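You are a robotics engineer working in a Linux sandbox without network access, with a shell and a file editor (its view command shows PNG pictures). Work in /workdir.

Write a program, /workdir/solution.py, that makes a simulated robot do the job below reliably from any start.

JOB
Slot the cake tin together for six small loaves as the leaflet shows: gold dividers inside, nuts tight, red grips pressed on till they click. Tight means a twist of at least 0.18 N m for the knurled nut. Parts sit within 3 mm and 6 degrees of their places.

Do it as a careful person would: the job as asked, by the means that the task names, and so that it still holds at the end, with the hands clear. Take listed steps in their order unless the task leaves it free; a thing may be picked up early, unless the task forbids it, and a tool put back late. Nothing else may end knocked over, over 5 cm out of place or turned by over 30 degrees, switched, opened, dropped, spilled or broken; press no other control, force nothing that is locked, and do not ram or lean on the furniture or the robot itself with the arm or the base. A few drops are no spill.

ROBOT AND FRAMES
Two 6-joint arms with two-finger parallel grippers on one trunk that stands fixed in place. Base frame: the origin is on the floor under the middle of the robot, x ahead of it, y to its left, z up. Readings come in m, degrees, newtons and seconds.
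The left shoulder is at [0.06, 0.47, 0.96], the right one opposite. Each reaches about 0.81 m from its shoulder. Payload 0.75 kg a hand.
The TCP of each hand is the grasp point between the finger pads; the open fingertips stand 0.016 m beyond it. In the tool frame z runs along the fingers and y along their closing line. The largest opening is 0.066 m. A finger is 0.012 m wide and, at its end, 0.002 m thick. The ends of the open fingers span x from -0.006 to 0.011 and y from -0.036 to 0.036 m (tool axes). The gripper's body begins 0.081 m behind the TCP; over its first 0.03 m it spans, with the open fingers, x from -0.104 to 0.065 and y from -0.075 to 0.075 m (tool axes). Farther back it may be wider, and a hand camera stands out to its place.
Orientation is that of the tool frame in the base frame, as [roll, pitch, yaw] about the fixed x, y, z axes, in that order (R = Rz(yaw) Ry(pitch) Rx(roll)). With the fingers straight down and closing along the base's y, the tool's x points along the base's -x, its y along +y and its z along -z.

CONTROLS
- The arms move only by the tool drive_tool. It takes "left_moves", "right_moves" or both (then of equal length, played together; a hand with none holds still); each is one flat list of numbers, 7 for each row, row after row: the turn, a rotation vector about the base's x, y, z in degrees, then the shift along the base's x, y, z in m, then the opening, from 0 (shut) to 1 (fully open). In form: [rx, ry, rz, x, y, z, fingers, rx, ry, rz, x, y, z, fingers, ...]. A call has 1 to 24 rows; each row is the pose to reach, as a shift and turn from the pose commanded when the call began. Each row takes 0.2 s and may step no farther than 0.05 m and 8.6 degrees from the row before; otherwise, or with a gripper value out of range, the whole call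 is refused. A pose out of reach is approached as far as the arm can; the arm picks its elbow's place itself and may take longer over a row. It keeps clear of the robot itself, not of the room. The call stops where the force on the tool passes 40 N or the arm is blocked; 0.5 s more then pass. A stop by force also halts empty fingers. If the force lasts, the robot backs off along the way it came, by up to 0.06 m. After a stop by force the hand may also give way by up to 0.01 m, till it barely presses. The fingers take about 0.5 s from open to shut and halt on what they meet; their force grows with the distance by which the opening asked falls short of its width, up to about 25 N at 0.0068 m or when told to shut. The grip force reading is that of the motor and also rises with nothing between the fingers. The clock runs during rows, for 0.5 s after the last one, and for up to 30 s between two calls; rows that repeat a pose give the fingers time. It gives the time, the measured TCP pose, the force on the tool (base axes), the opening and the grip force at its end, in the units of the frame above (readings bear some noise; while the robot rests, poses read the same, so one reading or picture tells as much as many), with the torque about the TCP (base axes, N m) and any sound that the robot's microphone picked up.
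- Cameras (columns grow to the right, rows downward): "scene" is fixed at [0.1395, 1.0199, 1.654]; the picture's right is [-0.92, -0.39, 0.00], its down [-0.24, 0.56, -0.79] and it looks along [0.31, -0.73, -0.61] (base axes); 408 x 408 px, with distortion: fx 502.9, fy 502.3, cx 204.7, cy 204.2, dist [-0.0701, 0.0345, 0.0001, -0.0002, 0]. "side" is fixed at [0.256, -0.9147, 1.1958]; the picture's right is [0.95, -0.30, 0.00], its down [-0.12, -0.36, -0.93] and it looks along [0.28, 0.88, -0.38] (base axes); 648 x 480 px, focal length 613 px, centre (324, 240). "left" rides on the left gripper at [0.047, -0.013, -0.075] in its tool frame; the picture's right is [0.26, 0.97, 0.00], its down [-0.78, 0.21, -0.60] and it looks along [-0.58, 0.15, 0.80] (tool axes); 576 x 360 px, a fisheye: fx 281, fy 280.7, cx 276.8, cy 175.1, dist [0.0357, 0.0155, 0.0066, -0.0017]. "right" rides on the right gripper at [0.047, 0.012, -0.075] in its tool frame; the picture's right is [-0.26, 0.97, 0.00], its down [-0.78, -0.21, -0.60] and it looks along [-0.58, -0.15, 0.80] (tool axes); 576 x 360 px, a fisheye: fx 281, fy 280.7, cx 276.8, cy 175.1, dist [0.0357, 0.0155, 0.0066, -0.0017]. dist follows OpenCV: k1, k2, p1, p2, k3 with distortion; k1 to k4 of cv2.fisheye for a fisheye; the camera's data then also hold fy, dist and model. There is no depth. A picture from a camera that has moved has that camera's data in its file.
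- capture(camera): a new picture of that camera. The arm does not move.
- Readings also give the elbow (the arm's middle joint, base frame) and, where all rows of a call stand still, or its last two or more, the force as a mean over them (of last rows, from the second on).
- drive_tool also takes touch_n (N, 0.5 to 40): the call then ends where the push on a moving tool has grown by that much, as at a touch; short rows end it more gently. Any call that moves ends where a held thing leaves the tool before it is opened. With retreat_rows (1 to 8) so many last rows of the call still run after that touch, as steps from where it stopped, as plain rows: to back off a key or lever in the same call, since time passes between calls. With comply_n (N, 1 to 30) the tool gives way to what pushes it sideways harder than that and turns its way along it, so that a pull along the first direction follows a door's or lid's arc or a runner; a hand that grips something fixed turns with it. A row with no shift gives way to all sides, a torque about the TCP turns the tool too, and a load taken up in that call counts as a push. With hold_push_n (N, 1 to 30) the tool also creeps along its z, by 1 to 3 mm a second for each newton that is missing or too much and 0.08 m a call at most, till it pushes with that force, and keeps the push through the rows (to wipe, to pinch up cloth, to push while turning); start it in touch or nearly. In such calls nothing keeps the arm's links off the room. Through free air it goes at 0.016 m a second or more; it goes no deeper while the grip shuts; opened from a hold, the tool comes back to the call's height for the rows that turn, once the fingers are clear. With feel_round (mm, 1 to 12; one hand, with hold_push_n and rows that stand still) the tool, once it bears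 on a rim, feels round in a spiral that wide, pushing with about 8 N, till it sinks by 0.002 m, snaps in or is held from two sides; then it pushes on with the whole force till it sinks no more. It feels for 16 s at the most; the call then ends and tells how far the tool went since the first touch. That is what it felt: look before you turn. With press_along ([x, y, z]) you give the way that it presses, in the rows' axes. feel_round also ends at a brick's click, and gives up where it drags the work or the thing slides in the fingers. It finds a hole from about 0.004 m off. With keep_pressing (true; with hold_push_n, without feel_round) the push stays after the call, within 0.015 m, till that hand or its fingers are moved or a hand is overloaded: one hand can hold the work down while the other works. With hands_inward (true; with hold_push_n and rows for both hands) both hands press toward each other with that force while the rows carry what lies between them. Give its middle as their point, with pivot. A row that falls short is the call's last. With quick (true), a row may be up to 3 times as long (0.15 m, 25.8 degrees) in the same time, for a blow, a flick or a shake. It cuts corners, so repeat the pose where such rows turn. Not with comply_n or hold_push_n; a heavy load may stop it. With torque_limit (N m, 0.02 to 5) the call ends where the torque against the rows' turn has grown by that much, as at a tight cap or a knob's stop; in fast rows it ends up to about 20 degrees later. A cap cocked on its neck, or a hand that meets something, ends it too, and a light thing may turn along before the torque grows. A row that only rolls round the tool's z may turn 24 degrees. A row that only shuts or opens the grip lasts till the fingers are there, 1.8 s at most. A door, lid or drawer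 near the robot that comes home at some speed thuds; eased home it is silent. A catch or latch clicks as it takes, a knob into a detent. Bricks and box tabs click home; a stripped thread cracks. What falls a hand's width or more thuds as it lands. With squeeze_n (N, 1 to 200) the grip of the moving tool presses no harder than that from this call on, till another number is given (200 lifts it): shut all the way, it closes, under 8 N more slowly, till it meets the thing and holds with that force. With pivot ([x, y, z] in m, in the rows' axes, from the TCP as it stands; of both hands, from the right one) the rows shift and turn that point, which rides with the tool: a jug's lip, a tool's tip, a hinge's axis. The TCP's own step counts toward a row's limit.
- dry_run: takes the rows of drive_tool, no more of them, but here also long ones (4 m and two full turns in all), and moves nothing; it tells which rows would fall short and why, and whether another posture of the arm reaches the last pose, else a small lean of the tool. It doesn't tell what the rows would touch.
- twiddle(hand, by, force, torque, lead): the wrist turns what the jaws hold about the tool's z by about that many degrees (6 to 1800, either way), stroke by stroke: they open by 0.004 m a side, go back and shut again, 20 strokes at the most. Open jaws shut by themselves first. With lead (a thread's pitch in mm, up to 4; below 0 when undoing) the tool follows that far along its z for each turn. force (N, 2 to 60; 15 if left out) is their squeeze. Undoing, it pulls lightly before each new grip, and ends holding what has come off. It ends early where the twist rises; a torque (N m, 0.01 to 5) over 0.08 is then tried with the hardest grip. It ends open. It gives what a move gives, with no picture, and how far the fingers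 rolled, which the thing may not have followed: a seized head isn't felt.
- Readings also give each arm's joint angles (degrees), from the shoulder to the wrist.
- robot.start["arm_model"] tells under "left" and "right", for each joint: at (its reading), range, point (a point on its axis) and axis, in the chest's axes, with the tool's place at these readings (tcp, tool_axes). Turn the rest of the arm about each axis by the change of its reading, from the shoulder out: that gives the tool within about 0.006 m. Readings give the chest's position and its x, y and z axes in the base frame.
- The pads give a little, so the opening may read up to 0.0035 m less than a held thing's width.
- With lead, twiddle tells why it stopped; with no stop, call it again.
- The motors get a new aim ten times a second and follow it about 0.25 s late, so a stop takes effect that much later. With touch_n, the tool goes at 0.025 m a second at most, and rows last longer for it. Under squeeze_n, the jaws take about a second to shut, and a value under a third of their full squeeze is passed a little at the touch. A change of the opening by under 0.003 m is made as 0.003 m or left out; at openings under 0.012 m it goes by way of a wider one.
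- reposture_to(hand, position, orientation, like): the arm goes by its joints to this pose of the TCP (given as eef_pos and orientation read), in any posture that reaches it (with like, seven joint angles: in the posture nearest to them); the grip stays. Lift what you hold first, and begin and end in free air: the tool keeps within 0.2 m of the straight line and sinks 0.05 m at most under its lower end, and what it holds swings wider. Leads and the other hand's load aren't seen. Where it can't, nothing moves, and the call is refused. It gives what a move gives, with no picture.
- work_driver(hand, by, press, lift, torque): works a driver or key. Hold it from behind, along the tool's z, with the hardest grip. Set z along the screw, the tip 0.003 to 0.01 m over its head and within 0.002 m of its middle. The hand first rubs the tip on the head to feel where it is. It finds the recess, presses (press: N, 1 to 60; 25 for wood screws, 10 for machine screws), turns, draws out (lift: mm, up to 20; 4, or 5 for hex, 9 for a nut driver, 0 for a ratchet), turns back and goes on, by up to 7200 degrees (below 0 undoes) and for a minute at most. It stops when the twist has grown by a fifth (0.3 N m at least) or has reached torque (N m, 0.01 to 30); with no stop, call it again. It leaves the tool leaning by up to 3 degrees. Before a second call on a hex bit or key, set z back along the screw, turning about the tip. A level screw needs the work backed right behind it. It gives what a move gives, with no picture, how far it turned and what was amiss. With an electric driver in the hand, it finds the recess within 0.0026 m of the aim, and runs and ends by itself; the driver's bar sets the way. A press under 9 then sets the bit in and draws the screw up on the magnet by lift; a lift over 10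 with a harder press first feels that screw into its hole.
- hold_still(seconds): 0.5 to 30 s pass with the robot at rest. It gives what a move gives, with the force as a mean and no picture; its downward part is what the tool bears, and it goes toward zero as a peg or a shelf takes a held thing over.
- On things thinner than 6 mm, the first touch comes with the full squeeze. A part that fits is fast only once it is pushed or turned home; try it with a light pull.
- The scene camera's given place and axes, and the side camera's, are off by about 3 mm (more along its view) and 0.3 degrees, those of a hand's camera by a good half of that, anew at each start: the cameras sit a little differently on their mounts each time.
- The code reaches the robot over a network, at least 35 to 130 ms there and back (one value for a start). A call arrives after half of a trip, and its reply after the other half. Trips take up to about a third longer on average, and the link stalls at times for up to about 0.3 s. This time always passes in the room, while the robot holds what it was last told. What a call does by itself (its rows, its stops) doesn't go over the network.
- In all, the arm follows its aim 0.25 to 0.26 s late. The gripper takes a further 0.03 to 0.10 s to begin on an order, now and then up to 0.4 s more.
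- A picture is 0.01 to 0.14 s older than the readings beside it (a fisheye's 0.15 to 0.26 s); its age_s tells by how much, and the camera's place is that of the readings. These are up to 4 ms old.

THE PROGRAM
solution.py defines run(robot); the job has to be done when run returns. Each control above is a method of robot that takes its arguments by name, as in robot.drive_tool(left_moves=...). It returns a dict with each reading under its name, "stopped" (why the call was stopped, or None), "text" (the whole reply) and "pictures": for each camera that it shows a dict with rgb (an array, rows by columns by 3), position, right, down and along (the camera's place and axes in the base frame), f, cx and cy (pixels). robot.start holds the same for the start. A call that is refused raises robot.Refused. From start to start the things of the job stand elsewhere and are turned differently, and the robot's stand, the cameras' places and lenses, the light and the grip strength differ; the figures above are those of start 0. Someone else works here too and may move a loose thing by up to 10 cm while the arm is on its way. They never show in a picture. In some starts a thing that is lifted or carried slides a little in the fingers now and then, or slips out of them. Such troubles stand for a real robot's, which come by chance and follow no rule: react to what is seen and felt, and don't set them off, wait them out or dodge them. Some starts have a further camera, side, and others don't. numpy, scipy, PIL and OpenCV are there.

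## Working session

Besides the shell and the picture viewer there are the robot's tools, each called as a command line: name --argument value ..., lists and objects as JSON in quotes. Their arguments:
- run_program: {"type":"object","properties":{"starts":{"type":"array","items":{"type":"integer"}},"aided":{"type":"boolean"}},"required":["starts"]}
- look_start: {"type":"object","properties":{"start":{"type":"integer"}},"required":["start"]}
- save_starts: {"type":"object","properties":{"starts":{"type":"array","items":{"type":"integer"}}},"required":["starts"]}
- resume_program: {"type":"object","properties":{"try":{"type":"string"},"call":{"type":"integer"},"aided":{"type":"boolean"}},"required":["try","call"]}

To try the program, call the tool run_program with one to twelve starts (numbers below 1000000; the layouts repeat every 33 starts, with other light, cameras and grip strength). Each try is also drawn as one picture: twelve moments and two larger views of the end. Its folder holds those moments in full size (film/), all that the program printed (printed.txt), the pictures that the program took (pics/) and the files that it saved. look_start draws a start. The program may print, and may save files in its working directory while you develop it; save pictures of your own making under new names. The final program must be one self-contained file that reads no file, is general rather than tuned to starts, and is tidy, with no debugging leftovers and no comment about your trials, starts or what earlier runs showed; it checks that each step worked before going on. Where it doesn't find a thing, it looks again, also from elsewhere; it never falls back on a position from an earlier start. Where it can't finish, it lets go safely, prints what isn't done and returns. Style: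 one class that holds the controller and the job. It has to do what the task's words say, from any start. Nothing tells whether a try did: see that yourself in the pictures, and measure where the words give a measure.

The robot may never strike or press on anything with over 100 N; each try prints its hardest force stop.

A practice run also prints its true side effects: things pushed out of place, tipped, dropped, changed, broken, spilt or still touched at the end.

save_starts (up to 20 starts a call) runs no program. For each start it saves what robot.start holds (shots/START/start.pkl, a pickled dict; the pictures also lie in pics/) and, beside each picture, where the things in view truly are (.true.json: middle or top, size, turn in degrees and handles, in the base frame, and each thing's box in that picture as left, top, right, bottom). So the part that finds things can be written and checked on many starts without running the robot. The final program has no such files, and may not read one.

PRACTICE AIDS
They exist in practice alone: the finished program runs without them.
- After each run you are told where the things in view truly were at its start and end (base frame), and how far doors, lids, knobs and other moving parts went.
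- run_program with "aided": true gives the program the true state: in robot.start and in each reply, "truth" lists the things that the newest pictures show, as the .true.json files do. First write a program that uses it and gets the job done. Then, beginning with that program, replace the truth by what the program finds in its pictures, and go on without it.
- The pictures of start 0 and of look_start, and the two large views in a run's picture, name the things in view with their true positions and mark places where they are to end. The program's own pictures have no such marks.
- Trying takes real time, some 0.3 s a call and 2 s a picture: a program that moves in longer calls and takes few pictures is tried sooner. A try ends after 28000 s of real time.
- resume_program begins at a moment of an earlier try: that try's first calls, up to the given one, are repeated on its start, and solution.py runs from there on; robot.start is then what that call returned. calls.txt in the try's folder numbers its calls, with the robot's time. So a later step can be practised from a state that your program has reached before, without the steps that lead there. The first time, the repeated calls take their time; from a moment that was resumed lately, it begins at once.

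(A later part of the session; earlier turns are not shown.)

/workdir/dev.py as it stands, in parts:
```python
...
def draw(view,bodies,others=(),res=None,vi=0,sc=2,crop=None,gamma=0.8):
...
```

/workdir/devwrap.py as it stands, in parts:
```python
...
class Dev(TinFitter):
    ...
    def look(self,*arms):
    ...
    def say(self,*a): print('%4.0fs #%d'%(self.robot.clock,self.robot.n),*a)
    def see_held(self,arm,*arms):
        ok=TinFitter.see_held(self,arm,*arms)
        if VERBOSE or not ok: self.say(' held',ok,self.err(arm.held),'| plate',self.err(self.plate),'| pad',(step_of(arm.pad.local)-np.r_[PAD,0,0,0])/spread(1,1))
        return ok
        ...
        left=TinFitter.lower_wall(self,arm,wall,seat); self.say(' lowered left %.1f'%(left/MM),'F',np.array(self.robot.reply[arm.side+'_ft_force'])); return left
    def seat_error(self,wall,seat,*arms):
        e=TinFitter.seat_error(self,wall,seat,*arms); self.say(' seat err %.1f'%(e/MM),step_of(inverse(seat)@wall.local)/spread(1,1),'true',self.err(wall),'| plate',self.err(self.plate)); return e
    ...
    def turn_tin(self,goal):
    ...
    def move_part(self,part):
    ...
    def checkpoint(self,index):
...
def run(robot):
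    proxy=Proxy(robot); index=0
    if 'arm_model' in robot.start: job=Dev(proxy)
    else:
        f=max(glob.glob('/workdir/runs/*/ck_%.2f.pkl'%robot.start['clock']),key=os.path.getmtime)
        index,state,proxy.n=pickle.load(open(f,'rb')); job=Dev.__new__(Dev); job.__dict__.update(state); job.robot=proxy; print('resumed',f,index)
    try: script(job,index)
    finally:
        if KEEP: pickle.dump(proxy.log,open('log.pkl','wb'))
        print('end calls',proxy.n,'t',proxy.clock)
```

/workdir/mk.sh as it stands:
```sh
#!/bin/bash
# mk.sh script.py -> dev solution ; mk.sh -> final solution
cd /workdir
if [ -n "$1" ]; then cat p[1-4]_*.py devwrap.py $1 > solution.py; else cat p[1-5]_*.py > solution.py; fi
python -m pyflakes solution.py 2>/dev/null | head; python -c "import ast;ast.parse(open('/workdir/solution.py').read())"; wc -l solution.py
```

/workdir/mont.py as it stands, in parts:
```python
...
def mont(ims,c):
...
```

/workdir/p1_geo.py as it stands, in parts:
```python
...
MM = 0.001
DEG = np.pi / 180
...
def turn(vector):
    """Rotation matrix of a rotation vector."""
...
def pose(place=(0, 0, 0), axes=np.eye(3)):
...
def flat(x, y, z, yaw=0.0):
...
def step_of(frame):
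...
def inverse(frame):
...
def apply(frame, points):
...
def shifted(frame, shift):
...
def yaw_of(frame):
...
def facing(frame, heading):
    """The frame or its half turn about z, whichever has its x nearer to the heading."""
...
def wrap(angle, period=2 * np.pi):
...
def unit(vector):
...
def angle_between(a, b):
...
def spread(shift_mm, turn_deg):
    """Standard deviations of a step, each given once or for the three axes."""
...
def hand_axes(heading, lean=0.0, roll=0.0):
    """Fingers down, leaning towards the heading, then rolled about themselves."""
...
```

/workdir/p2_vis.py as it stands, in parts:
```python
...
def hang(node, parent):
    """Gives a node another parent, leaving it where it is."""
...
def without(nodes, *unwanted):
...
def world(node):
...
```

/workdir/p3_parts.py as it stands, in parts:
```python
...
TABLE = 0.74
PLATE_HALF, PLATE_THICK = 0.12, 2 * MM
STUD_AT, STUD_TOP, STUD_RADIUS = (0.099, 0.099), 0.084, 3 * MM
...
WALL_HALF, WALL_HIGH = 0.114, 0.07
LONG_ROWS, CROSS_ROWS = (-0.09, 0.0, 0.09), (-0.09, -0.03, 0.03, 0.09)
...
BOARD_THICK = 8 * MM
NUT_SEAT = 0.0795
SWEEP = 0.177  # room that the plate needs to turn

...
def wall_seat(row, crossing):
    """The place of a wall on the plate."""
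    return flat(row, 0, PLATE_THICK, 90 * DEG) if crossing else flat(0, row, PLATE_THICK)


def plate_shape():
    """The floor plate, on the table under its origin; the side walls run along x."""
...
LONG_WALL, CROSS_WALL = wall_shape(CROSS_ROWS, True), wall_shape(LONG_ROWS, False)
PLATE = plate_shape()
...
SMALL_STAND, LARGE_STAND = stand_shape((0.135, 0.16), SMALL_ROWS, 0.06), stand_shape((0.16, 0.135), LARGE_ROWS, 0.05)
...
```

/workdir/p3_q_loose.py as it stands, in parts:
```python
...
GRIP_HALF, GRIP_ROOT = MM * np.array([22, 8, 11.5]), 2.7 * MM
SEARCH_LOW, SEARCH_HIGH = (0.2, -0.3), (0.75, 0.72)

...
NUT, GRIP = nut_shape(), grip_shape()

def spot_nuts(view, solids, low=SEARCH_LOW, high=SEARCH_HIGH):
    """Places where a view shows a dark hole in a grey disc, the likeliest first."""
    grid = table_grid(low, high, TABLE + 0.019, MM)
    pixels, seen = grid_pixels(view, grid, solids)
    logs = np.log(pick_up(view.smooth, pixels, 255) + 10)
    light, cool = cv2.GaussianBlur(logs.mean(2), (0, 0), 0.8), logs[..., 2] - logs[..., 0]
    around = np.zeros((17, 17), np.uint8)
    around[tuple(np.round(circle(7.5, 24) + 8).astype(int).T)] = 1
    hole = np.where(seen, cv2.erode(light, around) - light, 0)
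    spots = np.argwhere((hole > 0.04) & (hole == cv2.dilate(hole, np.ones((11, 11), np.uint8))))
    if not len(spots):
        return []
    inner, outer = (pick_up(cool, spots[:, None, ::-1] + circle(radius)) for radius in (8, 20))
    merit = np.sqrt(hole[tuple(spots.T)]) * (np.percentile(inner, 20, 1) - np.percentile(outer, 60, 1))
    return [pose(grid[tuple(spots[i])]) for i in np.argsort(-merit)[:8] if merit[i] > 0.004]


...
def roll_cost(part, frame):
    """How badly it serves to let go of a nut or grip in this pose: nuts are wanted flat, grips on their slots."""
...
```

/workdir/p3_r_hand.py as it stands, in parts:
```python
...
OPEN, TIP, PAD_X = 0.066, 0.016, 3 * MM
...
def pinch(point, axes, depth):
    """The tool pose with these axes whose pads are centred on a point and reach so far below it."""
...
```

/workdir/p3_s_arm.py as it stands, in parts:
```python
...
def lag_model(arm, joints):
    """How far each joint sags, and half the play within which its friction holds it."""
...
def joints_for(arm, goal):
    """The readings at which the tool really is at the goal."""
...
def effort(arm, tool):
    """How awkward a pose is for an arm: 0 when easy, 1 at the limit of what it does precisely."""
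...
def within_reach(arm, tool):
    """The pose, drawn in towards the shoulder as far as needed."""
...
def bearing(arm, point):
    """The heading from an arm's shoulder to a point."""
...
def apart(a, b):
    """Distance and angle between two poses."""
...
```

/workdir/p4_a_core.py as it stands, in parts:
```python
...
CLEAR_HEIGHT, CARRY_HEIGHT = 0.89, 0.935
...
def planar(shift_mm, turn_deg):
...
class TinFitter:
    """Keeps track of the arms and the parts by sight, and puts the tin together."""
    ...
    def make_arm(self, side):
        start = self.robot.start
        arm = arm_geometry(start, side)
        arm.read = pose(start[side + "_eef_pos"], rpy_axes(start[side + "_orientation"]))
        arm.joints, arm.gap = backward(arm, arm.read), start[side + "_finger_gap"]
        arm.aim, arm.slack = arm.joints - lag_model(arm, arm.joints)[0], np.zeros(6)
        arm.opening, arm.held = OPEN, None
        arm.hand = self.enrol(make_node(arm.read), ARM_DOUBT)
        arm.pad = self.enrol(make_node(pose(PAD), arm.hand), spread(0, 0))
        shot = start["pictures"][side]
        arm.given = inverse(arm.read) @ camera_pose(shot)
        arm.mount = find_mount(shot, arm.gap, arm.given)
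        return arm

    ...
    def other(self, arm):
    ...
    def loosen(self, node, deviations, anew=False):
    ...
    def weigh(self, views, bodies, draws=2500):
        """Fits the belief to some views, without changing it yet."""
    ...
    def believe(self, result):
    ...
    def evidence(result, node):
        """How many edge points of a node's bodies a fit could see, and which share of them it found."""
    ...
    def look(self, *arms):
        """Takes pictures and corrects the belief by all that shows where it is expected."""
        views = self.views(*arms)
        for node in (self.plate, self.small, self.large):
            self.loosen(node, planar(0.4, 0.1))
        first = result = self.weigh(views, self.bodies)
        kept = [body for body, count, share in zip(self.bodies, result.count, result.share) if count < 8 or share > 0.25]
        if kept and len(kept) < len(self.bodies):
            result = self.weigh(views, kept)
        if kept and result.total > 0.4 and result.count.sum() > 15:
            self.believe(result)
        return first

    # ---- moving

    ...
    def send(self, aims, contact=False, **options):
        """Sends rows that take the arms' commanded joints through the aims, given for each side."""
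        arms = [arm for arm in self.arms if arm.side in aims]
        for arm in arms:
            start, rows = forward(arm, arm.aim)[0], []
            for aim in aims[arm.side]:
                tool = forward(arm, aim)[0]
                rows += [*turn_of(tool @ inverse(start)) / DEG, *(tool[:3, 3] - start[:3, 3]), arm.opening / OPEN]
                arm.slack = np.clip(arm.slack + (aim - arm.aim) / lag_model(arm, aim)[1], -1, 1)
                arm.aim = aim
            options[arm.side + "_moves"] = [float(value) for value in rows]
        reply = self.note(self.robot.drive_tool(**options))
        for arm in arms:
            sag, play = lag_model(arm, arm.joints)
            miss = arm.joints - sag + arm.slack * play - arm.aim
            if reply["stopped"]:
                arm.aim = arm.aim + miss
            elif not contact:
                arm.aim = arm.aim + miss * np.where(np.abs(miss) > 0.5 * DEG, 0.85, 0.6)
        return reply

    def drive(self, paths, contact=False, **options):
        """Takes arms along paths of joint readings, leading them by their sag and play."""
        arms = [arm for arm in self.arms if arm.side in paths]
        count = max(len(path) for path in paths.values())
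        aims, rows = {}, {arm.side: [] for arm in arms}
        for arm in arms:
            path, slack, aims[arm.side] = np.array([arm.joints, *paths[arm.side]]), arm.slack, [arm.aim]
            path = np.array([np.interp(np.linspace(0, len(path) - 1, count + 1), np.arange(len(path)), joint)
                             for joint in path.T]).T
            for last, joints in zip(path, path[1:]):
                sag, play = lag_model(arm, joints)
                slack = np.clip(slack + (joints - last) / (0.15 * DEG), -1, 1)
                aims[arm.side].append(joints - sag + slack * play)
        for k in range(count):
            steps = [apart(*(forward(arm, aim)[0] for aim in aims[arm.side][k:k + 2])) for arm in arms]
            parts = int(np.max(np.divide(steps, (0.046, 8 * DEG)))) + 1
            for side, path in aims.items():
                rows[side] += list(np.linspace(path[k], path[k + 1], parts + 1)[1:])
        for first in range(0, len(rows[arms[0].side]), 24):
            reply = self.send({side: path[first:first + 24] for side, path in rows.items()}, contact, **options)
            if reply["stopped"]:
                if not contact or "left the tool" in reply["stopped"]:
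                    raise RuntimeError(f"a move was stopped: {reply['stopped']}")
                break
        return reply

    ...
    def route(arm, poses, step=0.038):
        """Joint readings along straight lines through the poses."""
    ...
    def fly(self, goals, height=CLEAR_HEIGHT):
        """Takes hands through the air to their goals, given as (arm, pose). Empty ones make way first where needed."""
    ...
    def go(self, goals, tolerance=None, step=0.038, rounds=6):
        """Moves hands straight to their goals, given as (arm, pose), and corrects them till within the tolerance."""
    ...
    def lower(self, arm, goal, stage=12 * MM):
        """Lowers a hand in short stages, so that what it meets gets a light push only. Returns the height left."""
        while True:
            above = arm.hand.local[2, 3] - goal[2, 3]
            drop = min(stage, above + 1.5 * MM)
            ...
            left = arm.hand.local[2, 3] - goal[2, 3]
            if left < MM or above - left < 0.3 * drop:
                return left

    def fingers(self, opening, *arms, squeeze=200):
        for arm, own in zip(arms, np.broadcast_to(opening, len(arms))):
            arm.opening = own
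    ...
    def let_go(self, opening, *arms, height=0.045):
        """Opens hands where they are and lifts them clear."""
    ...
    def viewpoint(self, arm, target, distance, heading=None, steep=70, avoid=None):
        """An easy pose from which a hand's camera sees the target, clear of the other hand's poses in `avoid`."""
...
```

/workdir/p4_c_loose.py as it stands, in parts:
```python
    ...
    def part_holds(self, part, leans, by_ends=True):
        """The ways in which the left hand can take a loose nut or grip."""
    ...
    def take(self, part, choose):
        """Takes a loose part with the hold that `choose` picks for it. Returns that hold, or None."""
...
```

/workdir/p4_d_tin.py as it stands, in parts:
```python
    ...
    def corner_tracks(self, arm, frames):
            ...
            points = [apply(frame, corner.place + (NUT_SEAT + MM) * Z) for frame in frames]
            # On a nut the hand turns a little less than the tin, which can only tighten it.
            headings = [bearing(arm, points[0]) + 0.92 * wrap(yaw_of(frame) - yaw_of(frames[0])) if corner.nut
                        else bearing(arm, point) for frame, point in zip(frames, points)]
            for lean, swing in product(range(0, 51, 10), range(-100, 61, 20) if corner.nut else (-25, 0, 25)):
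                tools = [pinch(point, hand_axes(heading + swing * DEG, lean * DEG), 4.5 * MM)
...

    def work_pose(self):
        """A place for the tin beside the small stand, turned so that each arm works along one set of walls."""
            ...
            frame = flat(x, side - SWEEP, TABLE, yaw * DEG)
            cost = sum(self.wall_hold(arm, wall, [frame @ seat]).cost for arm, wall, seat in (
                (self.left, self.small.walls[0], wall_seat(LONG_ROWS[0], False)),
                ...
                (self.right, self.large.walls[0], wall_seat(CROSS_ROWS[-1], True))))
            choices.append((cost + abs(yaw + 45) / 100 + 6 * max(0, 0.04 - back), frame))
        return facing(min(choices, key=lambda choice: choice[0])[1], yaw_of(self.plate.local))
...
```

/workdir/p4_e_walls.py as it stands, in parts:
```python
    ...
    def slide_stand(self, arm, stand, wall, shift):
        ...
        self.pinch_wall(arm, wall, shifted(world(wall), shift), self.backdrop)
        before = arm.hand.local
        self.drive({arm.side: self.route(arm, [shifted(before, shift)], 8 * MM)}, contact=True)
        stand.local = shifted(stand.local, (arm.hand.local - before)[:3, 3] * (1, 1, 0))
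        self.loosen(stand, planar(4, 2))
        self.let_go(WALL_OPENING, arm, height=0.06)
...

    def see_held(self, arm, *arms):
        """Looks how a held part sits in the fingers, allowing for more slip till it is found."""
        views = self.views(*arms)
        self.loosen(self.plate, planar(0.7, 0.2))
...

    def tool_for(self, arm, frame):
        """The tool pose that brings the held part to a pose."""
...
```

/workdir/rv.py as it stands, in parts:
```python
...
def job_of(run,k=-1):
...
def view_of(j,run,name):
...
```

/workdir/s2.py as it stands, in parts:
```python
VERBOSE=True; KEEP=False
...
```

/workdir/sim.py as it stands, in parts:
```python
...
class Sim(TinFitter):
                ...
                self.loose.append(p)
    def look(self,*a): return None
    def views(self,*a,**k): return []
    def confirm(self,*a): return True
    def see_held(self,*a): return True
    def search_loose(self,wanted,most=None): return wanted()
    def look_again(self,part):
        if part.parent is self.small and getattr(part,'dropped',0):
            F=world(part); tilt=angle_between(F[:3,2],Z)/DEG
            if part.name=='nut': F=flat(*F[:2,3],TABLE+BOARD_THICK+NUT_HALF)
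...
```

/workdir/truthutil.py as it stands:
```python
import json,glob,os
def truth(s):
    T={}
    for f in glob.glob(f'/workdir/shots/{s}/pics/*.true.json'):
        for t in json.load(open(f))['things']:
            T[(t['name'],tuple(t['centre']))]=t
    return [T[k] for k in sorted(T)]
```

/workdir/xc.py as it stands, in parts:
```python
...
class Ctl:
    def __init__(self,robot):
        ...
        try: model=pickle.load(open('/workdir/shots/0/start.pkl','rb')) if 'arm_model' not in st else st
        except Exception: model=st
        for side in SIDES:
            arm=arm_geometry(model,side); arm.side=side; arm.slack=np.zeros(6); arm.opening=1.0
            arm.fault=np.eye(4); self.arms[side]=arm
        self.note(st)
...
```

View /workdir/runs/015_start0/film.png

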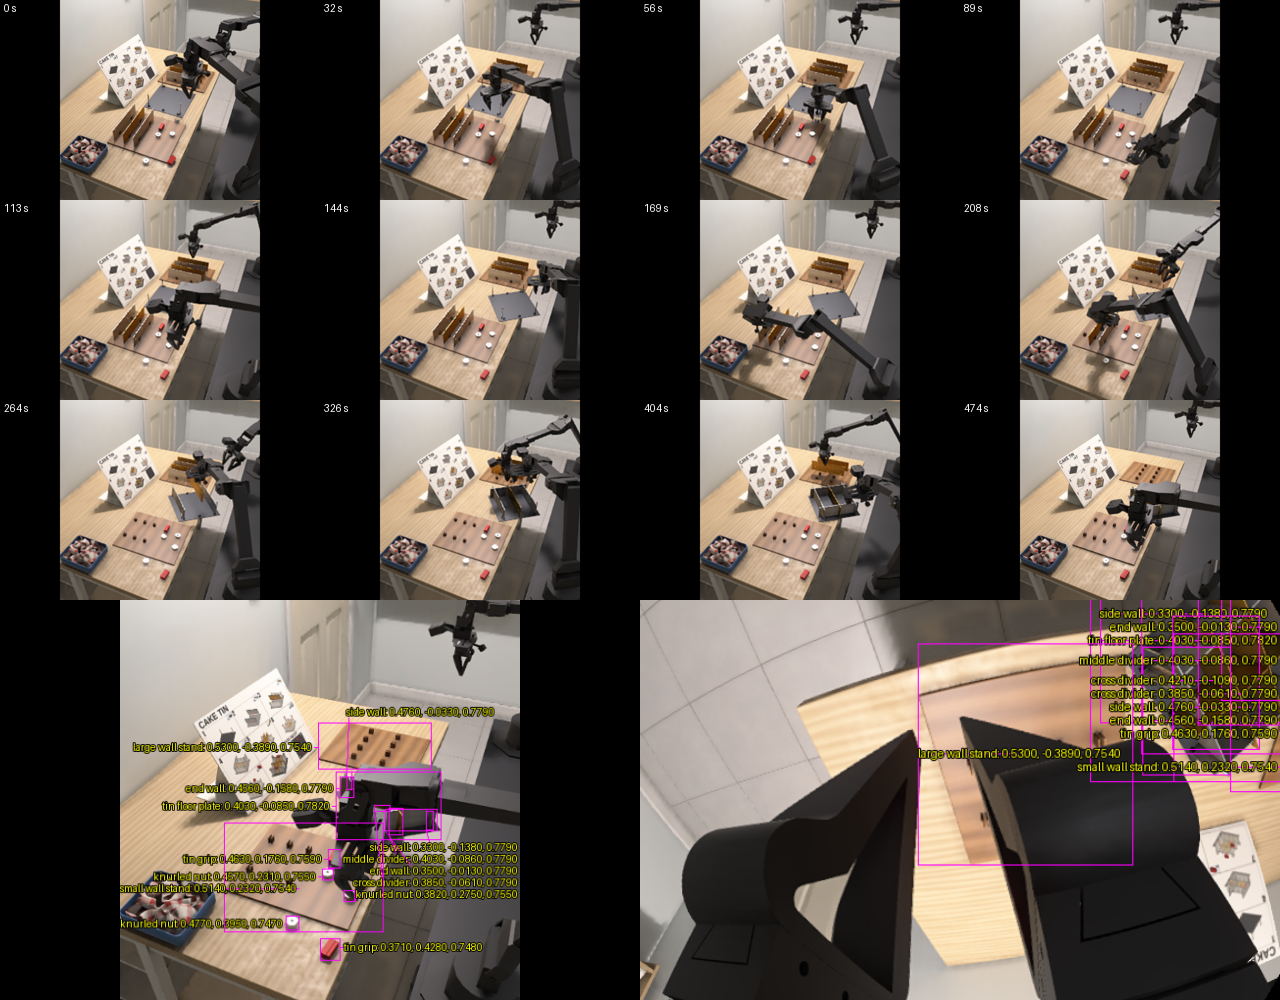

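```bash
cd /workdir && cat > t.py <<'E'
exec(open('rv.py').read())
run='015_start0'; j=job_of(run,0)
names=[os.path.basename(f)[:-4] for f in sorted(glob.glob(f'runs/{run}/pics/*.png')) if 'left' in f or 'right' in f]
print(names[:40])
j=job_of(run,1)
for n in names[22:34]:
  out=[]
  for th in (2,3,4,5):
    PLATE_THICK=th*MM; j.plate.shape=plate_shape(); v=view_of(j,run,n); j.loosen(j.plate,planar(1,0.3),anew=True); r=j.weigh([v],[j.plate]); out.append('%.1f'%r.merit)
  print(n,out,r.count)
E
python t.py; awk '$1>=251 && $1<=260' runs/015_start0/calls.txt | cut -c1-200 | head -3
```

```text
['000_left', '000_right', '002_left', '003_right', '008_left', '009_right', '014_left', '016_left', '019_left', '021_left', '025_left', '046_left', '050_left', '053_left', '059_right', '070_right', '073_left', '074_right', '094_left', '095_right', '100_left', '111_left', '114_left', '129_left', '130_right', '137_left', '139_right', '152_left', '153_right', '155_left', '170_left', '171_right', '177_left', '178_right', '192_left', '193_right', '196_left', '208_left', '209_right', '215_left']
114_left ['21.2', '21.6', '21.6', '21.4'] [35.1895]
129_left ['30.1', '30.0', '28.4', '26.6'] [63.333]
130_right ['20.8', '21.4', '20.6', '18.7'] [24.8447]
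137_left ['28.6', '28.5', '27.5', '25.5'] [65.1832]
139_right ['20.8', '20.8', '19.5', '17.3'] [23.9801]
152_left ['55.3', '56.0', '56.2', '54.7'] [67.7438]
153_right ['20.1', '20.9', '19.7', '17.8'] [24.0276]
155_left ['34.2', '34.3', '33.7', '32.5'] [42.7514]
170_left ['30.0', '29.6', '29.0', '27.2'] [52.9806]
171_right ['68.8', '66.8', '64.1', '59.7'] [90.4917]
177_left ['28.7', '29.4', '28.6', '27.5'] [53.527]
178_right ['68.4', '67.1', '63.9', '60.2'] [90.4931]
251 347.0 s capture
252 348.2 s drive_tool
253 349.0 s drive_tool
```

```bash
cd /workdir && grep -n "24\|roll" x2.py x3.py x4.py x5.py xc.py | cut -c1-260 | head; ls runs; grep -h -i "stroke\|roll" runs/00[7-9]*/printed.txt runs/010*/printed.txt | cut -c1-200 | head -20
```

```text
x4.py:23:            if z>0.024: break
x4.py:29:        if z>0.024:
xc.py:49:        for first in range(0,len(rows[0]),24):
xc.py:53:                for aim in r[first:first+24]:
003_start0
004_start0
005_start0
005_start1
005_start2
006_start0
007_start0
008_start0
009_start0
010_start0
011_start0
011_start12
011_start13
011_start16
011_start19
011_start22
011_start3
011_start31
011_start5
011_start7
011_start8
011_start9
012_start0
012_start13
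012_start7
013_start7
014_start0
014_start13
014_start7
015_start0
twiddle t 91.9 tcp [0.482  0.065  0.8058] F [ 2.8 -3.  -0.1] M [-0.12 -0.05  0.02] gap 0.0169 grip 13.2 {'stopped': 'the arm has no room for the strokes', 'fingers rolled': 213.0, 'strokes': 6}
fingers rolled: 213.0
strokes: 6
stopped: the arm has no room for the strokes
twiddle t 145.2 tcp [0.4815 0.0634 0.8121] F [ 4.1 -4.2  2.6] M [0.12 0.06 0.02] gap 0.0194 grip 14.2 {'stopped': 'the arm has no room for the strokes', 'fingers rolled': 173.0, 'strokes': 5}
twiddle t 180.9 tcp [0.482  0.0637 0.816 ] F [ 8.  -7.9  3.8] M [0.15 0.1  0.02] gap 0.0203 grip 13.8 {'stopped': 'the arm has no room for the strokes', 'fingers rolled': 153.0, 'strokes': 5}
twiddle t 250.6 tcp [0.4759 0.0689 0.786 ] F [-2.1  2.9  0. ] M [-0.13 -0.1   0.01] gap 0.0659 grip 0.0 {'stopped': 'the force on the tool changed by as much as was asked; the commanded pose is now th
```

```bash
cd /workdir && python - <<'E'
s=open('p3_parts.py').read()
s=s.replace("PLATE_HALF, PLATE_THICK = 0.12, 2 * MM","PLATE_HALF, PLATE_THICK, WALL_FOOT = 0.12, 2.5 * MM, 3.8 * MM")
s=s.replace("flat(row, 0, PLATE_THICK, 90 * DEG) if crossing else flat(0, row, PLATE_THICK)","flat(row, 0, WALL_FOOT, 90 * DEG) if crossing else flat(0, row, WALL_FOOT)")
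s=s.replace("NUT_SEAT = 0.0795\n","NUT_SEAT = 0.0813\n")
open('p3_parts.py','w').write(s)

s=open('p4_a_core.py').read()
s=s.replace("arm.aim, arm.slack = arm.joints - lag_model(arm, arm.joints)[0], np.zeros(6)","arm.aim, arm.slack, arm.bias = arm.joints - lag_model(arm, arm.joints)[0], np.zeros(6), np.zeros(6)")
a=s.index("        for arm in arms:\n            sag, play = lag_model(arm, arm.joints)"); b=s.index("    def drive(")
s=s[:a]+'''        for arm in arms:
            if reply["stopped"]:
                arm.aim = self.aim_for(arm, arm.joints, arm.slack)
            elif not contact:
                self.learn_lag(arm)
        return reply

    @staticmethod
    def aim_for(arm, joints, slack):
        """The command at which an arm comes to rest at these joint angles, having come from the side of its slack."""
        sag, play = lag_model(arm, joints)
        return joints - sag + slack * play + arm.bias

    def learn_lag(self, arm):
        miss = self.aim_for(arm, arm.joints, arm.slack) - arm.aim
        arm.bias = arm.bias - miss * np.where(np.abs(miss) > 0.5 * DEG, 0.85, 0.6)

'''+s[b:]
s=s.replace('''                sag, play = lag_model(arm, joints)
                slack = np.clip(slack + (joints - last) / (0.15 * DEG), -1, 1)
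                aims[arm.side].append(joints - sag + slack * play)
''','''                slack = np.clip(slack + (joints - last) / (0.15 * DEG), -1, 1)
                aims[arm.side].append(self.aim_for(arm, joints, slack))
''')
s=s.replace('''            if left < MM or above - left < 0.3 * drop:
                return left
''','''            if left < MM or above - left < 0.3 * drop:
                return left
            if above - left > drop - 3 * MM:
                self.learn_lag(arm)
''')
open('p4_a_core.py','w').write(s)

s=open('p4_e_walls.py').read()
a=s.index("        before = arm.hand.local\n        self.drive({arm.side: self.route(arm, [shifted(before, shift)], 8 * MM)}"); b=s.index("        self.loosen(stand, planar(4, 2))")
s=s[:a]+'''        before, give = arm.hand.local, 3 * MM * unit(shift)
        self.go([(arm, shifted(before, shift + give))], 3 * MM, 8 * MM, rounds=3)
        stand.local = shifted(stand.local, (arm.hand.local - before)[:3, 3] * (1, 1, 0) - give)
'''+s[b:]
a=s.index("    def tool_for"); b=s.index("    def seat_error")
s=s[:a]+'''    def tool_for(self, arm, seat):
        """The tool pose that brings the held part to a place on the plate."""
        return self.plate.local @ seat @ inverse(world(arm.held)) @ arm.hand.local

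    def bring_over(self, arm, tool, target, height, heading=None):
        """Carries the held part to a height above a tool pose, while the other hand watches the target."""
        watcher = self.other(arm)
        watcher.opening = OPEN
        poses = [shifted(tool, rise * Z) for rise in (0, 0.06, 0.12)]
        self.fly([(watcher, self.viewpoint(watcher, target, 0.27, heading, 45, poses))], CARRY_HEIGHT)
        self.fly([(arm, shifted(tool, height * Z))], CARRY_HEIGHT)

    def lower_wall(self, arm, wall, seat):
        """Lowers the held wall into its seat, setting it straight before each narrow place. Returns the height left."""
        goal = self.plate.local @ seat
        heading = yaw_of(facing(goal @ flat(0, 0, 0, np.pi / 2), bearing(self.other(arm), goal[:3, 3])))
        self.bring_over(arm, self.tool_for(arm, seat), goal[:3, 3] + 0.06 * Z, 0.098, heading)
        gates = [0.084, 0.074, 0.039] if wall.shape is CROSS_WALL else [0.084, 0.02]
        for _ in range(len(gates) + 3):
            self.see_held(arm)
            tool = self.tool_for(arm, seat)
            height = gates.pop(0) if gates else (arm.hand.local - tool)[2, 3] + 5 * MM
            self.go([(arm, within_reach(arm, shifted(tool, height * Z)))], 0.9 * MM, 0.012, rounds=4)
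            if gates and gates[0] > 0.07:
                continue
            end = gates[0] + 4 * MM if gates else 0
            left = self.lower(arm, shifted(tool, end * Z))
            if left > 4 * MM:
                gates.insert(0, left + end + 6 * MM)
            elif not gates:
                break
        return (arm.hand.local - tool)[2, 3]

'''+s[b:]
s=s.replace('''    def see_held(self, arm, *arms):
        """Looks how a held part sits in the fingers, allowing for more slip till it is found."""
        views = self.views(*arms)''','''    def see_held(self, arm):
        """Looks how a held part sits in the fingers, allowing for more slip till it is found."""
        views = self.views(*self.arms)''')
s=s.replace('''                self.believe(result)
                return True
        return False
''','''                self.believe(result)
                return
        raise RuntimeError(f"can't see the {arm.held.name} in the hand")
''')
s=s.replace("            height = gates.pop(0) if gates else (arm.hand.local - tool)[2, 3] + 5 * MM\n","            height = gates.pop(0)\n")
s=s.replace("for _ in range(len(gates) + 3):\n            self.see_held","for _ in range(len(gates) + 2):\n            self.see_held")
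open('p4_e_walls.py','w').write(s)

s=open('p4_d_tin.py').read()
s=s.replace('''            # On a nut the hand turns a little less than the tin, which can only tighten it.
            headings = [bearing(arm, points[0]) + 0.92 * wrap(yaw_of(frame) - yaw_of(frames[0])) if corner.nut
                        else bearing(arm, point) for frame, point in zip(frames, points)]
''','''            # On a nut the hand turns with the tin but keeps a little clockwise of it, which can only tighten.
            turns = [wrap(yaw_of(frame) - yaw_of(frames[0])) for frame in frames]
            headings = [bearing(arm, points[0]) + angle - 0.08 * abs(angle) if corner.nut else bearing(arm, point)
                        for angle, point in zip(turns, points)]
''')
a=s.index("    def work_pose"); b=s.index("            cost = sum(self.wall_hold")
s=s[:a]+'''    def tin_places(self):
        """Places beside the small stand at which the tin can turn, from the nearest to the farthest."""
        side = apply(self.small.local, (self.small.shape.boxes[0, 1, 0], 0, 0))[1]
        return [(max(self.front + back, 0.385), side - SWEEP, TABLE) for back in (0.01, 0.035, 0.06)]

    def present(self, tasks, strain):
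        """Turns the tin, where needed, till the left hand can do one of the tasks, and returns that one."""
        for attempt in range(4):
            ready = [task for task in tasks if strain(self.plate.local, task) <= 1]
            if ready:
                return ready[0]
            choices = []
            for place, angle in product(self.tin_places(), range(-170, 171, 10)):
                frame = flat(*place, yaw_of(self.plate.local) + angle * DEG)
                strains = np.array([strain(frame, task) for task in tasks])
                gain = np.interp(strains, (0.5, 0.85, 1, 3), (1, 0.8, 0.1, 0)).sum()
                choices.append((gain - abs(angle) / 250 - apart(frame, self.plate.local)[0], frame))
            self.turn_tin(max(choices, key=lambda choice: choice[0])[1])
        raise RuntimeError("can't turn the tin to where the hand reaches")

    def work_pose(self):
        """A pose for the tin in which each arm works along one set of walls."""
        choices = []
        for place, yaw in product(self.tin_places(), range(-60, -34, 5)):
            frame = flat(*place, yaw * DEG)
'''+s[b:]
s=s.replace("6 * max(0, 0.04 - back), frame))","6 * max(0, self.front + 0.04 - place[0]), frame))")
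open('p4_d_tin.py','w').write(s)

s=open('p4_c_loose.py').read()
s+='''
    def fetch(self, name, choose):
        """Takes a nut or a grip in a way that `choose` accepts, after finding or moving one where that is needed."""
        for attempt in range(12):
            if not self.parts(name) and not self.search_loose(lambda: self.parts(name)):
                raise RuntimeError(f"can't find another {name}")
            parts = sorted(self.parts(name), key=lambda part: roll_cost(part, world(part)))
            ready = [(hold.cost, part) for part, hold in zip(parts, map(choose, parts)) if hold]
            if not ready:
                self.move_part(parts[attempt // 3 % len(parts)])
            elif hold := self.take(min(ready, key=lambda pair: pair[0])[1], choose):
                return hold
        raise RuntimeError(f"can't get hold of a {name}")

    def install(self, part):
        """Notes that a loose part has become a part of the tin."""
        hang(part, self.plate)
        self.loose = without(self.loose, part)
        self.bodies.append(part)
'''
open('p4_c_loose.py','w').write(s)
E
cat > p4_f_nuts.py <<'E'

    # ---- nuts

    def stud_tool(self, frame, corner, height=NUT_SEAT):
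        """The upright tool pose that holds a nut at a height on a stud."""
        place = apply(frame, corner.place + (height + NUT_HOLD) * Z)
        return pose(place, hand_axes(bearing(self.left, place)))

    def choose_nut_hold(self, nut):
        holds = self.part_holds(nut, (0,)) if nut.flat else []
        for hold in holds:
            hold.tool = pose(world(nut)[:3, 3] + NUT_HOLD * Z, hold.tool)
        return min(holds, key=lambda hold: hold.cost, default=None)

    def roll(self, arm, angle, step, **options):
        """Turns the last joint alone to an angle."""
        while True:
            count = int(abs(angle - arm.aim[5]) / step) + 1
            aims = np.linspace(arm.aim, np.r_[arm.aim[:5], angle], count + 1)[1:]
            reply = self.send({arm.side: aims[:24]}, True, **options)
            if reply["stopped"] or count <= 24:
                return reply

    def set_nut(self, corner):
        """Sets the held nut on a stud. True if it has sunk on to the thread."""
        arm, nut = self.left, self.left.held
        tool = self.stud_tool(self.plate.local, corner, NUT_START) @ flat(0, 0, 0, -100 * DEG)
        self.bring_over(arm, tool, tool[:3, 3] - 0.02 * Z, 0.024)
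        for height in (0.014, 0.007, 0.008, 0.008):
            self.see_held(arm)
            miss = apply(self.plate.local, corner.place + NUT_START * Z) - world(nut)[:3, 3]
            tool = shifted(arm.hand.local, miss)
            tool = pose(tool[:3, 3], turn(np.cross(tool[:3, 2], -Z)) @ tool[:3, :3])
            self.go([(arm, shifted(tool, height * Z))], 0.7 * MM, 0.012)
            if height < 0.01:
                left = self.lower(arm, shifted(tool, -3 * MM * Z), 6 * MM) - 3 * MM
                if abs(left) < 2.2 * MM:
                    return True
        return False

    def regrip(self, corner, height, squeeze):
        """Opens the fingers round a nut on its stud, turns them back, and shuts them on it again."""
        arm = self.left
        self.fingers(NUT_OPENING, arm)
        self.roll(arm, -STROKE, 23 * DEG)
        goal = pose(self.stud_tool(self.plate.local, corner, height)[:3, 3], arm.hand.local)
        if apart(goal, arm.hand.local)[0] > 1.3 * MM:
            self.go([(arm, goal)], 1.1 * MM, rounds=3)
        self.fingers(0, arm, squeeze=squeeze)
        if abs(arm.gap - 0.025) > 4 * MM:
            raise RuntimeError("the nut isn't between the fingers")

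    def screw_down(self, corner):
        """Runs the nut down with a light grip, then tightens it slowly. True once the twist has been reached."""
        arm, height = self.left, NUT_START
        self.fingers(0, arm, squeeze=LIGHT_SQUEEZE)
        for _ in range(10):
            height = max(NUT_SEAT, height - (STROKE - arm.joints[5]) / (2 * np.pi) * PITCH)
            reply = self.roll(arm, STROKE, 23 * DEG, torque_limit=RUN_TWIST)
            self.report("run", reply)
            if reply["stopped"]:
                break
            self.regrip(corner, height, LIGHT_SQUEEZE)
        for _ in range(4):
            self.regrip(corner, height, 200)
            reply = self.roll(arm, STROKE, 4 * DEG, torque_limit=TIGHT_TWIST)
            self.report("tight", reply)
            if reply["stopped"]:
                return True
        return False

    def fit_nut_on(self, corner):
        arm = self.left
        self.fetch("nut", self.choose_nut_hold)
        if not self.set_nut(corner):
            raise RuntimeError("a nut doesn't go on to its stud")
        corner.nut, arm.held = arm.held, None
        self.install(corner.nut)
        corner.nut.local = pose(corner.place + NUT_SEAT * Z)
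        corner.tight = self.screw_down(corner)
        self.let_go(NUT_OPENING, arm, height=0.06)
        self.loosen(self.plate, planar(3, 1.5))
        self.confirm(self.plate, *self.arms)
E
cat > p4_g_grips.py <<'E'

    # ---- grips

    def grip_tools(self, frame, row):
        """Tool poses, by their lean, that hold a grip in its place on a side wall."""
        seat = frame @ grip_seat(row)
        heading = yaw_of(facing(seat, bearing(self.left, seat[:3, 3])))
        return {lean: pinch(seat[:3, 3], hand_axes(heading, lean * DEG), 5 * MM) for lean in range(0, 41, 8)}

    def grip_strain(self, frame, row):
        """How awkward it is to press on a grip there; it takes the table under that place to bear the push."""
        overhang = self.front - 0.035 - apply(frame, (0, row, 0))[0]
        return max(1 + overhang / 0.04, min(effort(self.left, shifted(tool, 0.02 * Z)) + lean / 150
                                            for lean, tool in self.grip_tools(frame, row).items()))

    def choose_grip_hold(self, grip, row):
        if not grip.flat or world(grip)[2, 2] < 0.9:
            return None
        strains = {lean: effort(self.left, shifted(tool, 0.02 * Z))
                   for lean, tool in self.grip_tools(self.plate.local, row).items()}
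        holds = self.part_holds(grip, [lean for lean in strains if strains[lean] <= 1], by_ends=False)
        return min(holds, key=lambda hold: hold.cost + 2 * strains[hold.lean] ** 2, default=None)

    def press(self, arm, tool):
        """Pushes down towards a pose in small steps, till there is a click or the push is as firm as it may be."""
        for depth in np.arange(0, 0.06, 5 * MM):
            reply = self.drive({arm.side: [joints_for(arm, shifted(tool, -depth * Z))]}, contact=True)
            self.report("press", reply)
            if "click" in reply["text"].lower():
                return True
            if reply["stopped"] or reply[arm.side + "_ft_force"][2] > 33:
                break
            tool = shifted(tool, 0.6 * (self.press_at - arm.hand.local)[:3, 3] * (1, 1, 0))
        return False

    def fit_grip_on(self, row):
        arm = self.left
        hold = self.fetch("grip", lambda grip: self.choose_grip_hold(grip, row))
        grip = arm.held
        along = np.sign(grip_seat(row)[:3, 0] @ self.plate.local[:3, :3].T @ self.grip_tools(self.plate.local, row)[0][:3, 0]
                        * (world(grip)[:3, 0] @ arm.hand.local[:3, 0]))
        seat = grip_seat(row) @ flat(0, 0, 0, np.pi * (along < 0))
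        tool = self.tool_for(arm, seat)
        self.bring_over(arm, tool, apply(self.plate.local, seat[:3, 3]), 0.04)
        for height in (0.026, 0.018):
            self.see_held(arm)
            tool = self.tool_for(arm, seat)
            self.go([(arm, shifted(tool, height * Z))], 0.8 * MM, 0.012)
        self.lower(arm, tool, 6 * MM)
        self.press_at = tool
        clicked = self.press(arm, tool)
        self.go([(arm, arm.hand.local)])
        self.install(grip)
        self.let_go(hold.opening, arm, height=0.06)
        self.look(*self.arms)
        return clicked
E
python - <<'E'
s=open('/workdir/p3_q_loose.py').read()
s=s.replace('''SEARCH_LOW,''','''NUT_START, NUT_HOLD, NUT_OPENING, PITCH = 0.0875, 0.013, 0.038, 1 * MM
STROKE, LIGHT_SQUEEZE, RUN_TWIST, TIGHT_TWIST = 163 * DEG, 10, 0.14, 0.28
SEARCH_LOW,''',1)
s=s.replace('''def spot_nuts(''','''def grip_seat(row):
    """The place of a grip on the plate."""
    return pose((0, row, WALL_FOOT + WALL_HIGH - GRIP_ROOT))


def spot_nuts(''')
open('/workdir/p3_q_loose.py','w').write(s)
s=open('/workdir/p4_h_job.py').read()
s+='''
    def nuts(self):
        while bare := [corner for corner in self.corners if not corner.tight]:
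            self.fit_nut_on(self.present(bare, lambda frame, corner: effort(
                self.left, self.stud_tool(frame, corner, NUT_START + 0.015))))

    def grips(self):
        rows = list(LONG_ROWS[::2])
        while rows:
            row = self.present(rows, self.grip_strain)
            self.fit_grip_on(row)
            rows.remove(row)
'''
open('/workdir/p4_h_job.py','w').write(s)
s=open('/workdir/devwrap.py').read()
s=s.replace('''    def see_held(self,arm,*arms):
        ok=TinFitter.see_held(self,arm,*arms)
        if VERBOSE or not ok: self.say(' held',ok,''','''    def report(self,what,r):
        a=self.left; self.say('  ',what,'q6 %.0f'%(a.joints[5]/DEG),'tcp',a.hand.local[:3,3]/MM,'F',np.array(r['left_ft_force']),'M',100*np.array(r['left_wrist_torque']),'gap %.1f'%(a.gap/MM),r['left_grip_force'])
    def see_held(self,arm):
        TinFitter.see_held(self,arm)
        if VERBOSE: self.say(' held',''')
s=s.replace("job.robot=proxy; print('resumed',f,index)","job.robot=proxy; print('resumed',f,index)\n        for a in job.arms: a.bias=getattr(a,'bias',np.zeros(6))\n        for n in job.bodies+job.loose: n.shape=next(k for k in (PLATE,LONG_WALL,CROSS_WALL,SMALL_STAND,LARGE_STAND,NUT,GRIP) if k.lines.shape==n.shape.lines.shape and k.boxes.shape==n.shape.boxes.shape)")
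open('/workdir/devwrap.py','w').write(s)
s=open('/workdir/sim.py').read()
s=s.replace("    def look(self,*a): return None","""    def look(self,*a): return None
    def report(self,*a): pass
    def set_nut(self,c): TinFitter.set_nut(self,c); self.say('nut%.1f'%effort(self.left,self.stud_tool(self.plate.local,c))); return True
    def screw_down(self,c):
        try: TinFitter.screw_down(self,c)
        except RuntimeError: pass
        return True
    def press(self,arm,tool): self.say('press(%.0f,%.1f)'%(angle_between(tool[:3,2],-Z)/DEG,effort(arm,tool))); return True""")
open('/workdir/sim.py','w').write(s)
E
python sim.py prepare,long_walls,cross_walls,nuts,grips 0 13 | sed 's/ [lr]([^)]*0\.[0-9])//g; s/slide_//g'
```

```text
0 cpu15 t641 n420 move_nut move_grip roll91 l38 turn15/15 s50 s16 nut0.2 nut0.6 turn23/31nn turn10/10n nut0.3 nut0.4 press(32,0.4) turn7/7nn move_grip roll6 press(32,0.6) {}
13 cpu21 t765 n493 move_grip roll90 l40 turn14/14 s100 l(-14,40,1.0) l(-14,40,1.0) s66 l(-44,40,1.1) turn9/9 nut0.6 turn16/16 nut0.6 turn14/17n turn5/5 nut0.7 turn15/18n turn5/5n move_nut nut0.7 turn13/13nn press(40,0.6) turn15/29nn turn16/16nn move_grip roll18 press(40,0.6) {'body': '2@grips/fit_grip_on/go l[ 0.49 -0.05  0.82]'}
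```

```bash
cd /workdir && cat > s3.py <<'E'
VERBOSE=True; KEEP=False
def script(j,index):
    c=j.present(j.corners, lambda frame, corner: effort(j.left, j.stud_tool(frame, corner, NUT_START + 0.015)))
    j.fit_nut_on(c)
    print([t for t in j.robot.truth if 'nut' in t['name']])
    j.checkpoint(4)
E
./mk.sh s3.py
```

```text
2184 solution.py
```

resume_program --try "015_start0" --call 361 --aided true

```text
start 0: the program crashed; ended at 470 s after 0 calls; force stops 0; side effects: none; picture: runs/016_start0/film.png
truly, at the start (base frame, m): tin floor plate middle [0.54, -0.076, 0.782], turned -91.0 degrees; side wall middle [0.565, 0.23, 0.783], turned -90.0 degrees; side wall middle [0.675, 0.23, 0.783], turned -90.0 degrees; middle divider middle [0.62, 0.23, 0.783], turned -90.0 degrees; end wall middle [0.532, -0.271, 0.783], turned -1.0 degrees; end wall middle [0.529, -0.391, 0.783], turned -1.0 degrees; cross divider middle [0.531, -0.331, 0.783], turned -1.0 degrees; cross divider middle [0.528, -0.451, 0.783], turned -1.0 degrees; knurled nut middle [0.488, 0.23, 0.755], turned 71.0 degrees; knurled nut middle [0.477, 0.395, 0.747], turned 113.0 degrees; knurled nut middle [0.425, 0.197, 0.755], turned -90.0 degrees; knurled nut middle [0.438, 0.09, 0.754], turned -119.0 degrees; tin grip middle [0.372, 0.348, 0.752], turned -99.0 degrees; tin grip middle [0.493, 0.175, 0.759], turned -90.0 degrees; small wall stand middle [0.545, 0.23, 0.754], turned -90.0 degrees
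truly, at the end (base frame, m): tin floor plate middle [0.403, -0.085, 0.782], turned -54.0 degrees; side wall middle [0.33, -0.138, 0.779], turned -54.0 degrees; side wall middle [0.476, -0.033, 0.779], turned -54.0 degrees; middle divider middle [0.403, -0.086, 0.779], turned -54.0 degrees; end wall middle [0.456, -0.158, 0.779], turned 36.0 degrees; end wall middle [0.35, -0.013, 0.779], turned 36.0 degrees; cross divider middle [0.421, -0.109, 0.779], turned 36.0 degrees; cross divider middle [0.385, -0.061, 0.779], turned 36.0 degrees; knurled nut middle [0.457, 0.231, 0.755], turned 72.0 degrees; knurled nut middle [0.477, 0.395, 0.747], turned 113.0 degrees; knurled nut middle [0.395, 0.197, 0.755], turned -89.0 degrees; knurled nut middle [0.382, 0.275, 0.755], turned -6.0 degrees; tin grip middle [0.371, 0.428, 0.748], turned -99.0 degrees; tin grip middle [0.463, 0.176, 0.759], turned -89.0 degrees; small wall stand middle [0.514, 0.232, 0.754], turned -89.0 degrees; large wall stand middle [0.53, -0.389, 0.754], turned -91.0 degrees
Traceback (most recent call last):
  File "solution.py", line 2169, in run
    if 'arm_model' in robot.start: job=Dev(proxy)
                                       ~~~^^^^^^^
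  File "solution.py", line 1079, in __init__
    self.left, self.right = self.arms = [self.make_arm(side) for side in ("left", "right")]
                                         ~~~~~~~~~~~~~^^^^^^
  File "solution.py", line 1098, in make_arm
    shot = start["pictures"][side]
           ~~~~~~~~~~~~~~~~~^^^^^^
KeyError: 'left'
```

```bash
cd /workdir && sed -i "s/if 'arm_model' in robot.start: job=Dev(proxy)/if robot.start.get('clock',0)<1: job=Dev(proxy)/" devwrap.py && ./mk.sh s3.py && ls runs/015_start0/*.pkl
```

```text
2184 solution.py
runs/015_start0/ck_141.50.pkl
runs/015_start0/ck_285.80.pkl
runs/015_start0/ck_470.00.pkl
```

resume_program --try "015_start0" --call 361 --aided true

```text
start 0: the program crashed; ended at 492 s after 13 calls; force stops 0; side effects: tin nut2 is still touched; picture: runs/017_start0/film.png
truly, at the start (base frame, m): tin floor plate middle [0.54, -0.076, 0.782], turned -91.0 degrees; side wall middle [0.565, 0.23, 0.783], turned -90.0 degrees; side wall middle [0.675, 0.23, 0.783], turned -90.0 degrees; middle divider middle [0.62, 0.23, 0.783], turned -90.0 degrees; end wall middle [0.532, -0.271, 0.783], turned -1.0 degrees; end wall middle [0.529, -0.391, 0.783], turned -1.0 degrees; cross divider middle [0.531, -0.331, 0.783], turned -1.0 degrees; cross divider middle [0.528, -0.451, 0.783], turned -1.0 degrees; knurled nut middle [0.488, 0.23, 0.755], turned 71.0 degrees; knurled nut middle [0.477, 0.395, 0.747], turned 113.0 degrees; knurled nut middle [0.425, 0.197, 0.755], turned -90.0 degrees; knurled nut middle [0.438, 0.09, 0.754], turned -119.0 degrees; tin grip middle [0.372, 0.348, 0.752], turned -99.0 degrees; tin grip middle [0.493, 0.175, 0.759], turned -90.0 degrees; small wall stand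 middle [0.545, 0.23, 0.754], turned -90.0 degrees
truly, at the end (base frame, m): tin floor plate middle [0.403, -0.085, 0.782], turned -54.0 degrees; side wall middle [0.33, -0.138, 0.779], turned -54.0 degrees; side wall middle [0.476, -0.033, 0.779], turned -54.0 degrees; middle divider middle [0.403, -0.086, 0.779], turned -54.0 degrees; end wall middle [0.456, -0.158, 0.779], turned 36.0 degrees; end wall middle [0.35, -0.013, 0.779], turned 36.0 degrees; cross divider middle [0.421, -0.109, 0.779], turned 36.0 degrees; cross divider middle [0.385, -0.061, 0.779], turned 36.0 degrees; knurled nut middle [0.457, 0.231, 0.755], turned 72.0 degrees; knurled nut middle [0.477, 0.395, 0.747], turned 113.0 degrees; knurled nut middle [0.262, -0.063, 0.854], turned -33.0 degrees; knurled nut middle [0.382, 0.275, 0.755], turned -6.0 degrees; tin grip middle [0.371, 0.428, 0.748], turned -99.0 degrees; tin grip middle [0.463, 0.176, 0.759], turned -89.0 degrees; small wall stand middle [0.514, 0.232, 0.754], turned -89.0 degrees; large wall stand middle [0.53, -0.389, 0.754], turned -91.0 degrees
resumed /workdir/runs/015_start0/ck_470.00.pkl 3
   look 363 l 0.85 n104 strain 2.2 85 - - - - - - - - 89
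 480s #369  close True [('l', '24.1', array([-0.6, -0. ,  0.4]))]
end calls 374 t 491.1
Traceback (most recent call last):
  File "solution.py", line 2175, in run
    try: script(job,index)
         ~~~~~~^^^^^^^^^^^
  File "solution.py", line 2182, in script
    j.fit_nut_on(c)
    ~~~~~~~~~~~~^^^
  File "solution.py", line 2005, in fit_nut_on
    if not self.set_nut(corner):
           ~~~~~~~~~~~~^^^^^^^^
  File "solution.py", line 1960, in set_nut
    self.see_held(arm)
    ~~~~~~~~~~~~~^^^^^
  File "solution.py", line 2145, in see_held
    TinFitter.see_held(self,arm)
    ~~~~~~~~~~~~~~~~~~^^^^^^^^^^
  File "solution.py", line 1877, in see_held
    raise RuntimeError(f"can't see the {arm.held.name} in the hand")
RuntimeError: can't see the nut in the hand
```

```bash
cd /workdir && ls runs/017_start0/pics | tail -12; python mont.py v/a.png 2 1.35 $(ls runs/017_start0/pics/*.png | tail -2)
```

```text
404_left.json
404_left.png
414_left.json
414_left.png
415_right.json
415_right.png
```

View /workdir/v/a.png

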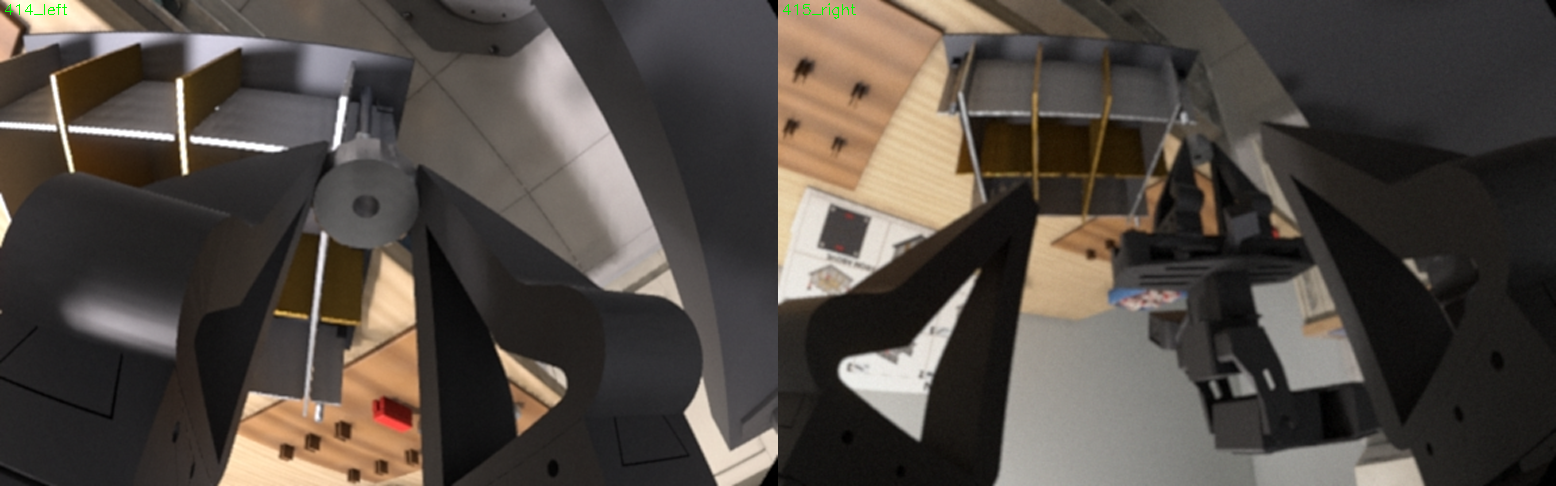

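```bash
cd /workdir && python - <<'E'
s=open('devwrap.py').read()
s=s.replace("    finally:\n","    except Exception:\n        pickle.dump((index,{k:v for k,v in job.__dict__.items() if k!='robot'},proxy.n),open('ck_9999.pkl','wb')); raise\n    finally:\n")
open('devwrap.py','w').write(s)
E
cat > t.py <<'E'
exec(open('rv.py').read())
run='017_start0'; j=job_of('015_start0'); a=j.left; a.gap=0.0241; j.right.gap=0.066
nut=j.parts('nut')[0]; j.hold(a,nut,pose((0,0,0.013),np.diag([1.,-1,-1])))
V=[view_of(j,run,n) for n in ('414_left','415_right')]
for vs in (V[:1],V[1:],V):
    r=j.weigh(vs,j.bodies+[nut]); print(r.count[-1],r.share[-1],j.evidence(r,j.plate))
j.believe(r); print(step_of(a.pad.local)/spread(1,1))
cv2.imwrite('v/a.png',mont([draw(V[0],j.bodies+[nut],res=r,vi=0,sc=4,crop=(190,50,370,220)),draw(V[1],j.bodies+[nut],res=r,vi=1,sc=4,crop=(200,20,380,190))],2))
E
python t.py
```

```text
21.999999999999993 0.09115974200114349 (np.float64(371.03092969188015), np.float64(0.7090937065202408))
10.76153267059687 0.3378809548803603 (np.float64(377.13954944491957), np.float64(0.7050073873495987))
32.45244568960918 0.4346094279300485 (np.float64(755.0448787213568), np.float64(0.7046421553443829))
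[ 1.1052 -0.0135 10.2934  0.014   0.3028  0.001 ]
```

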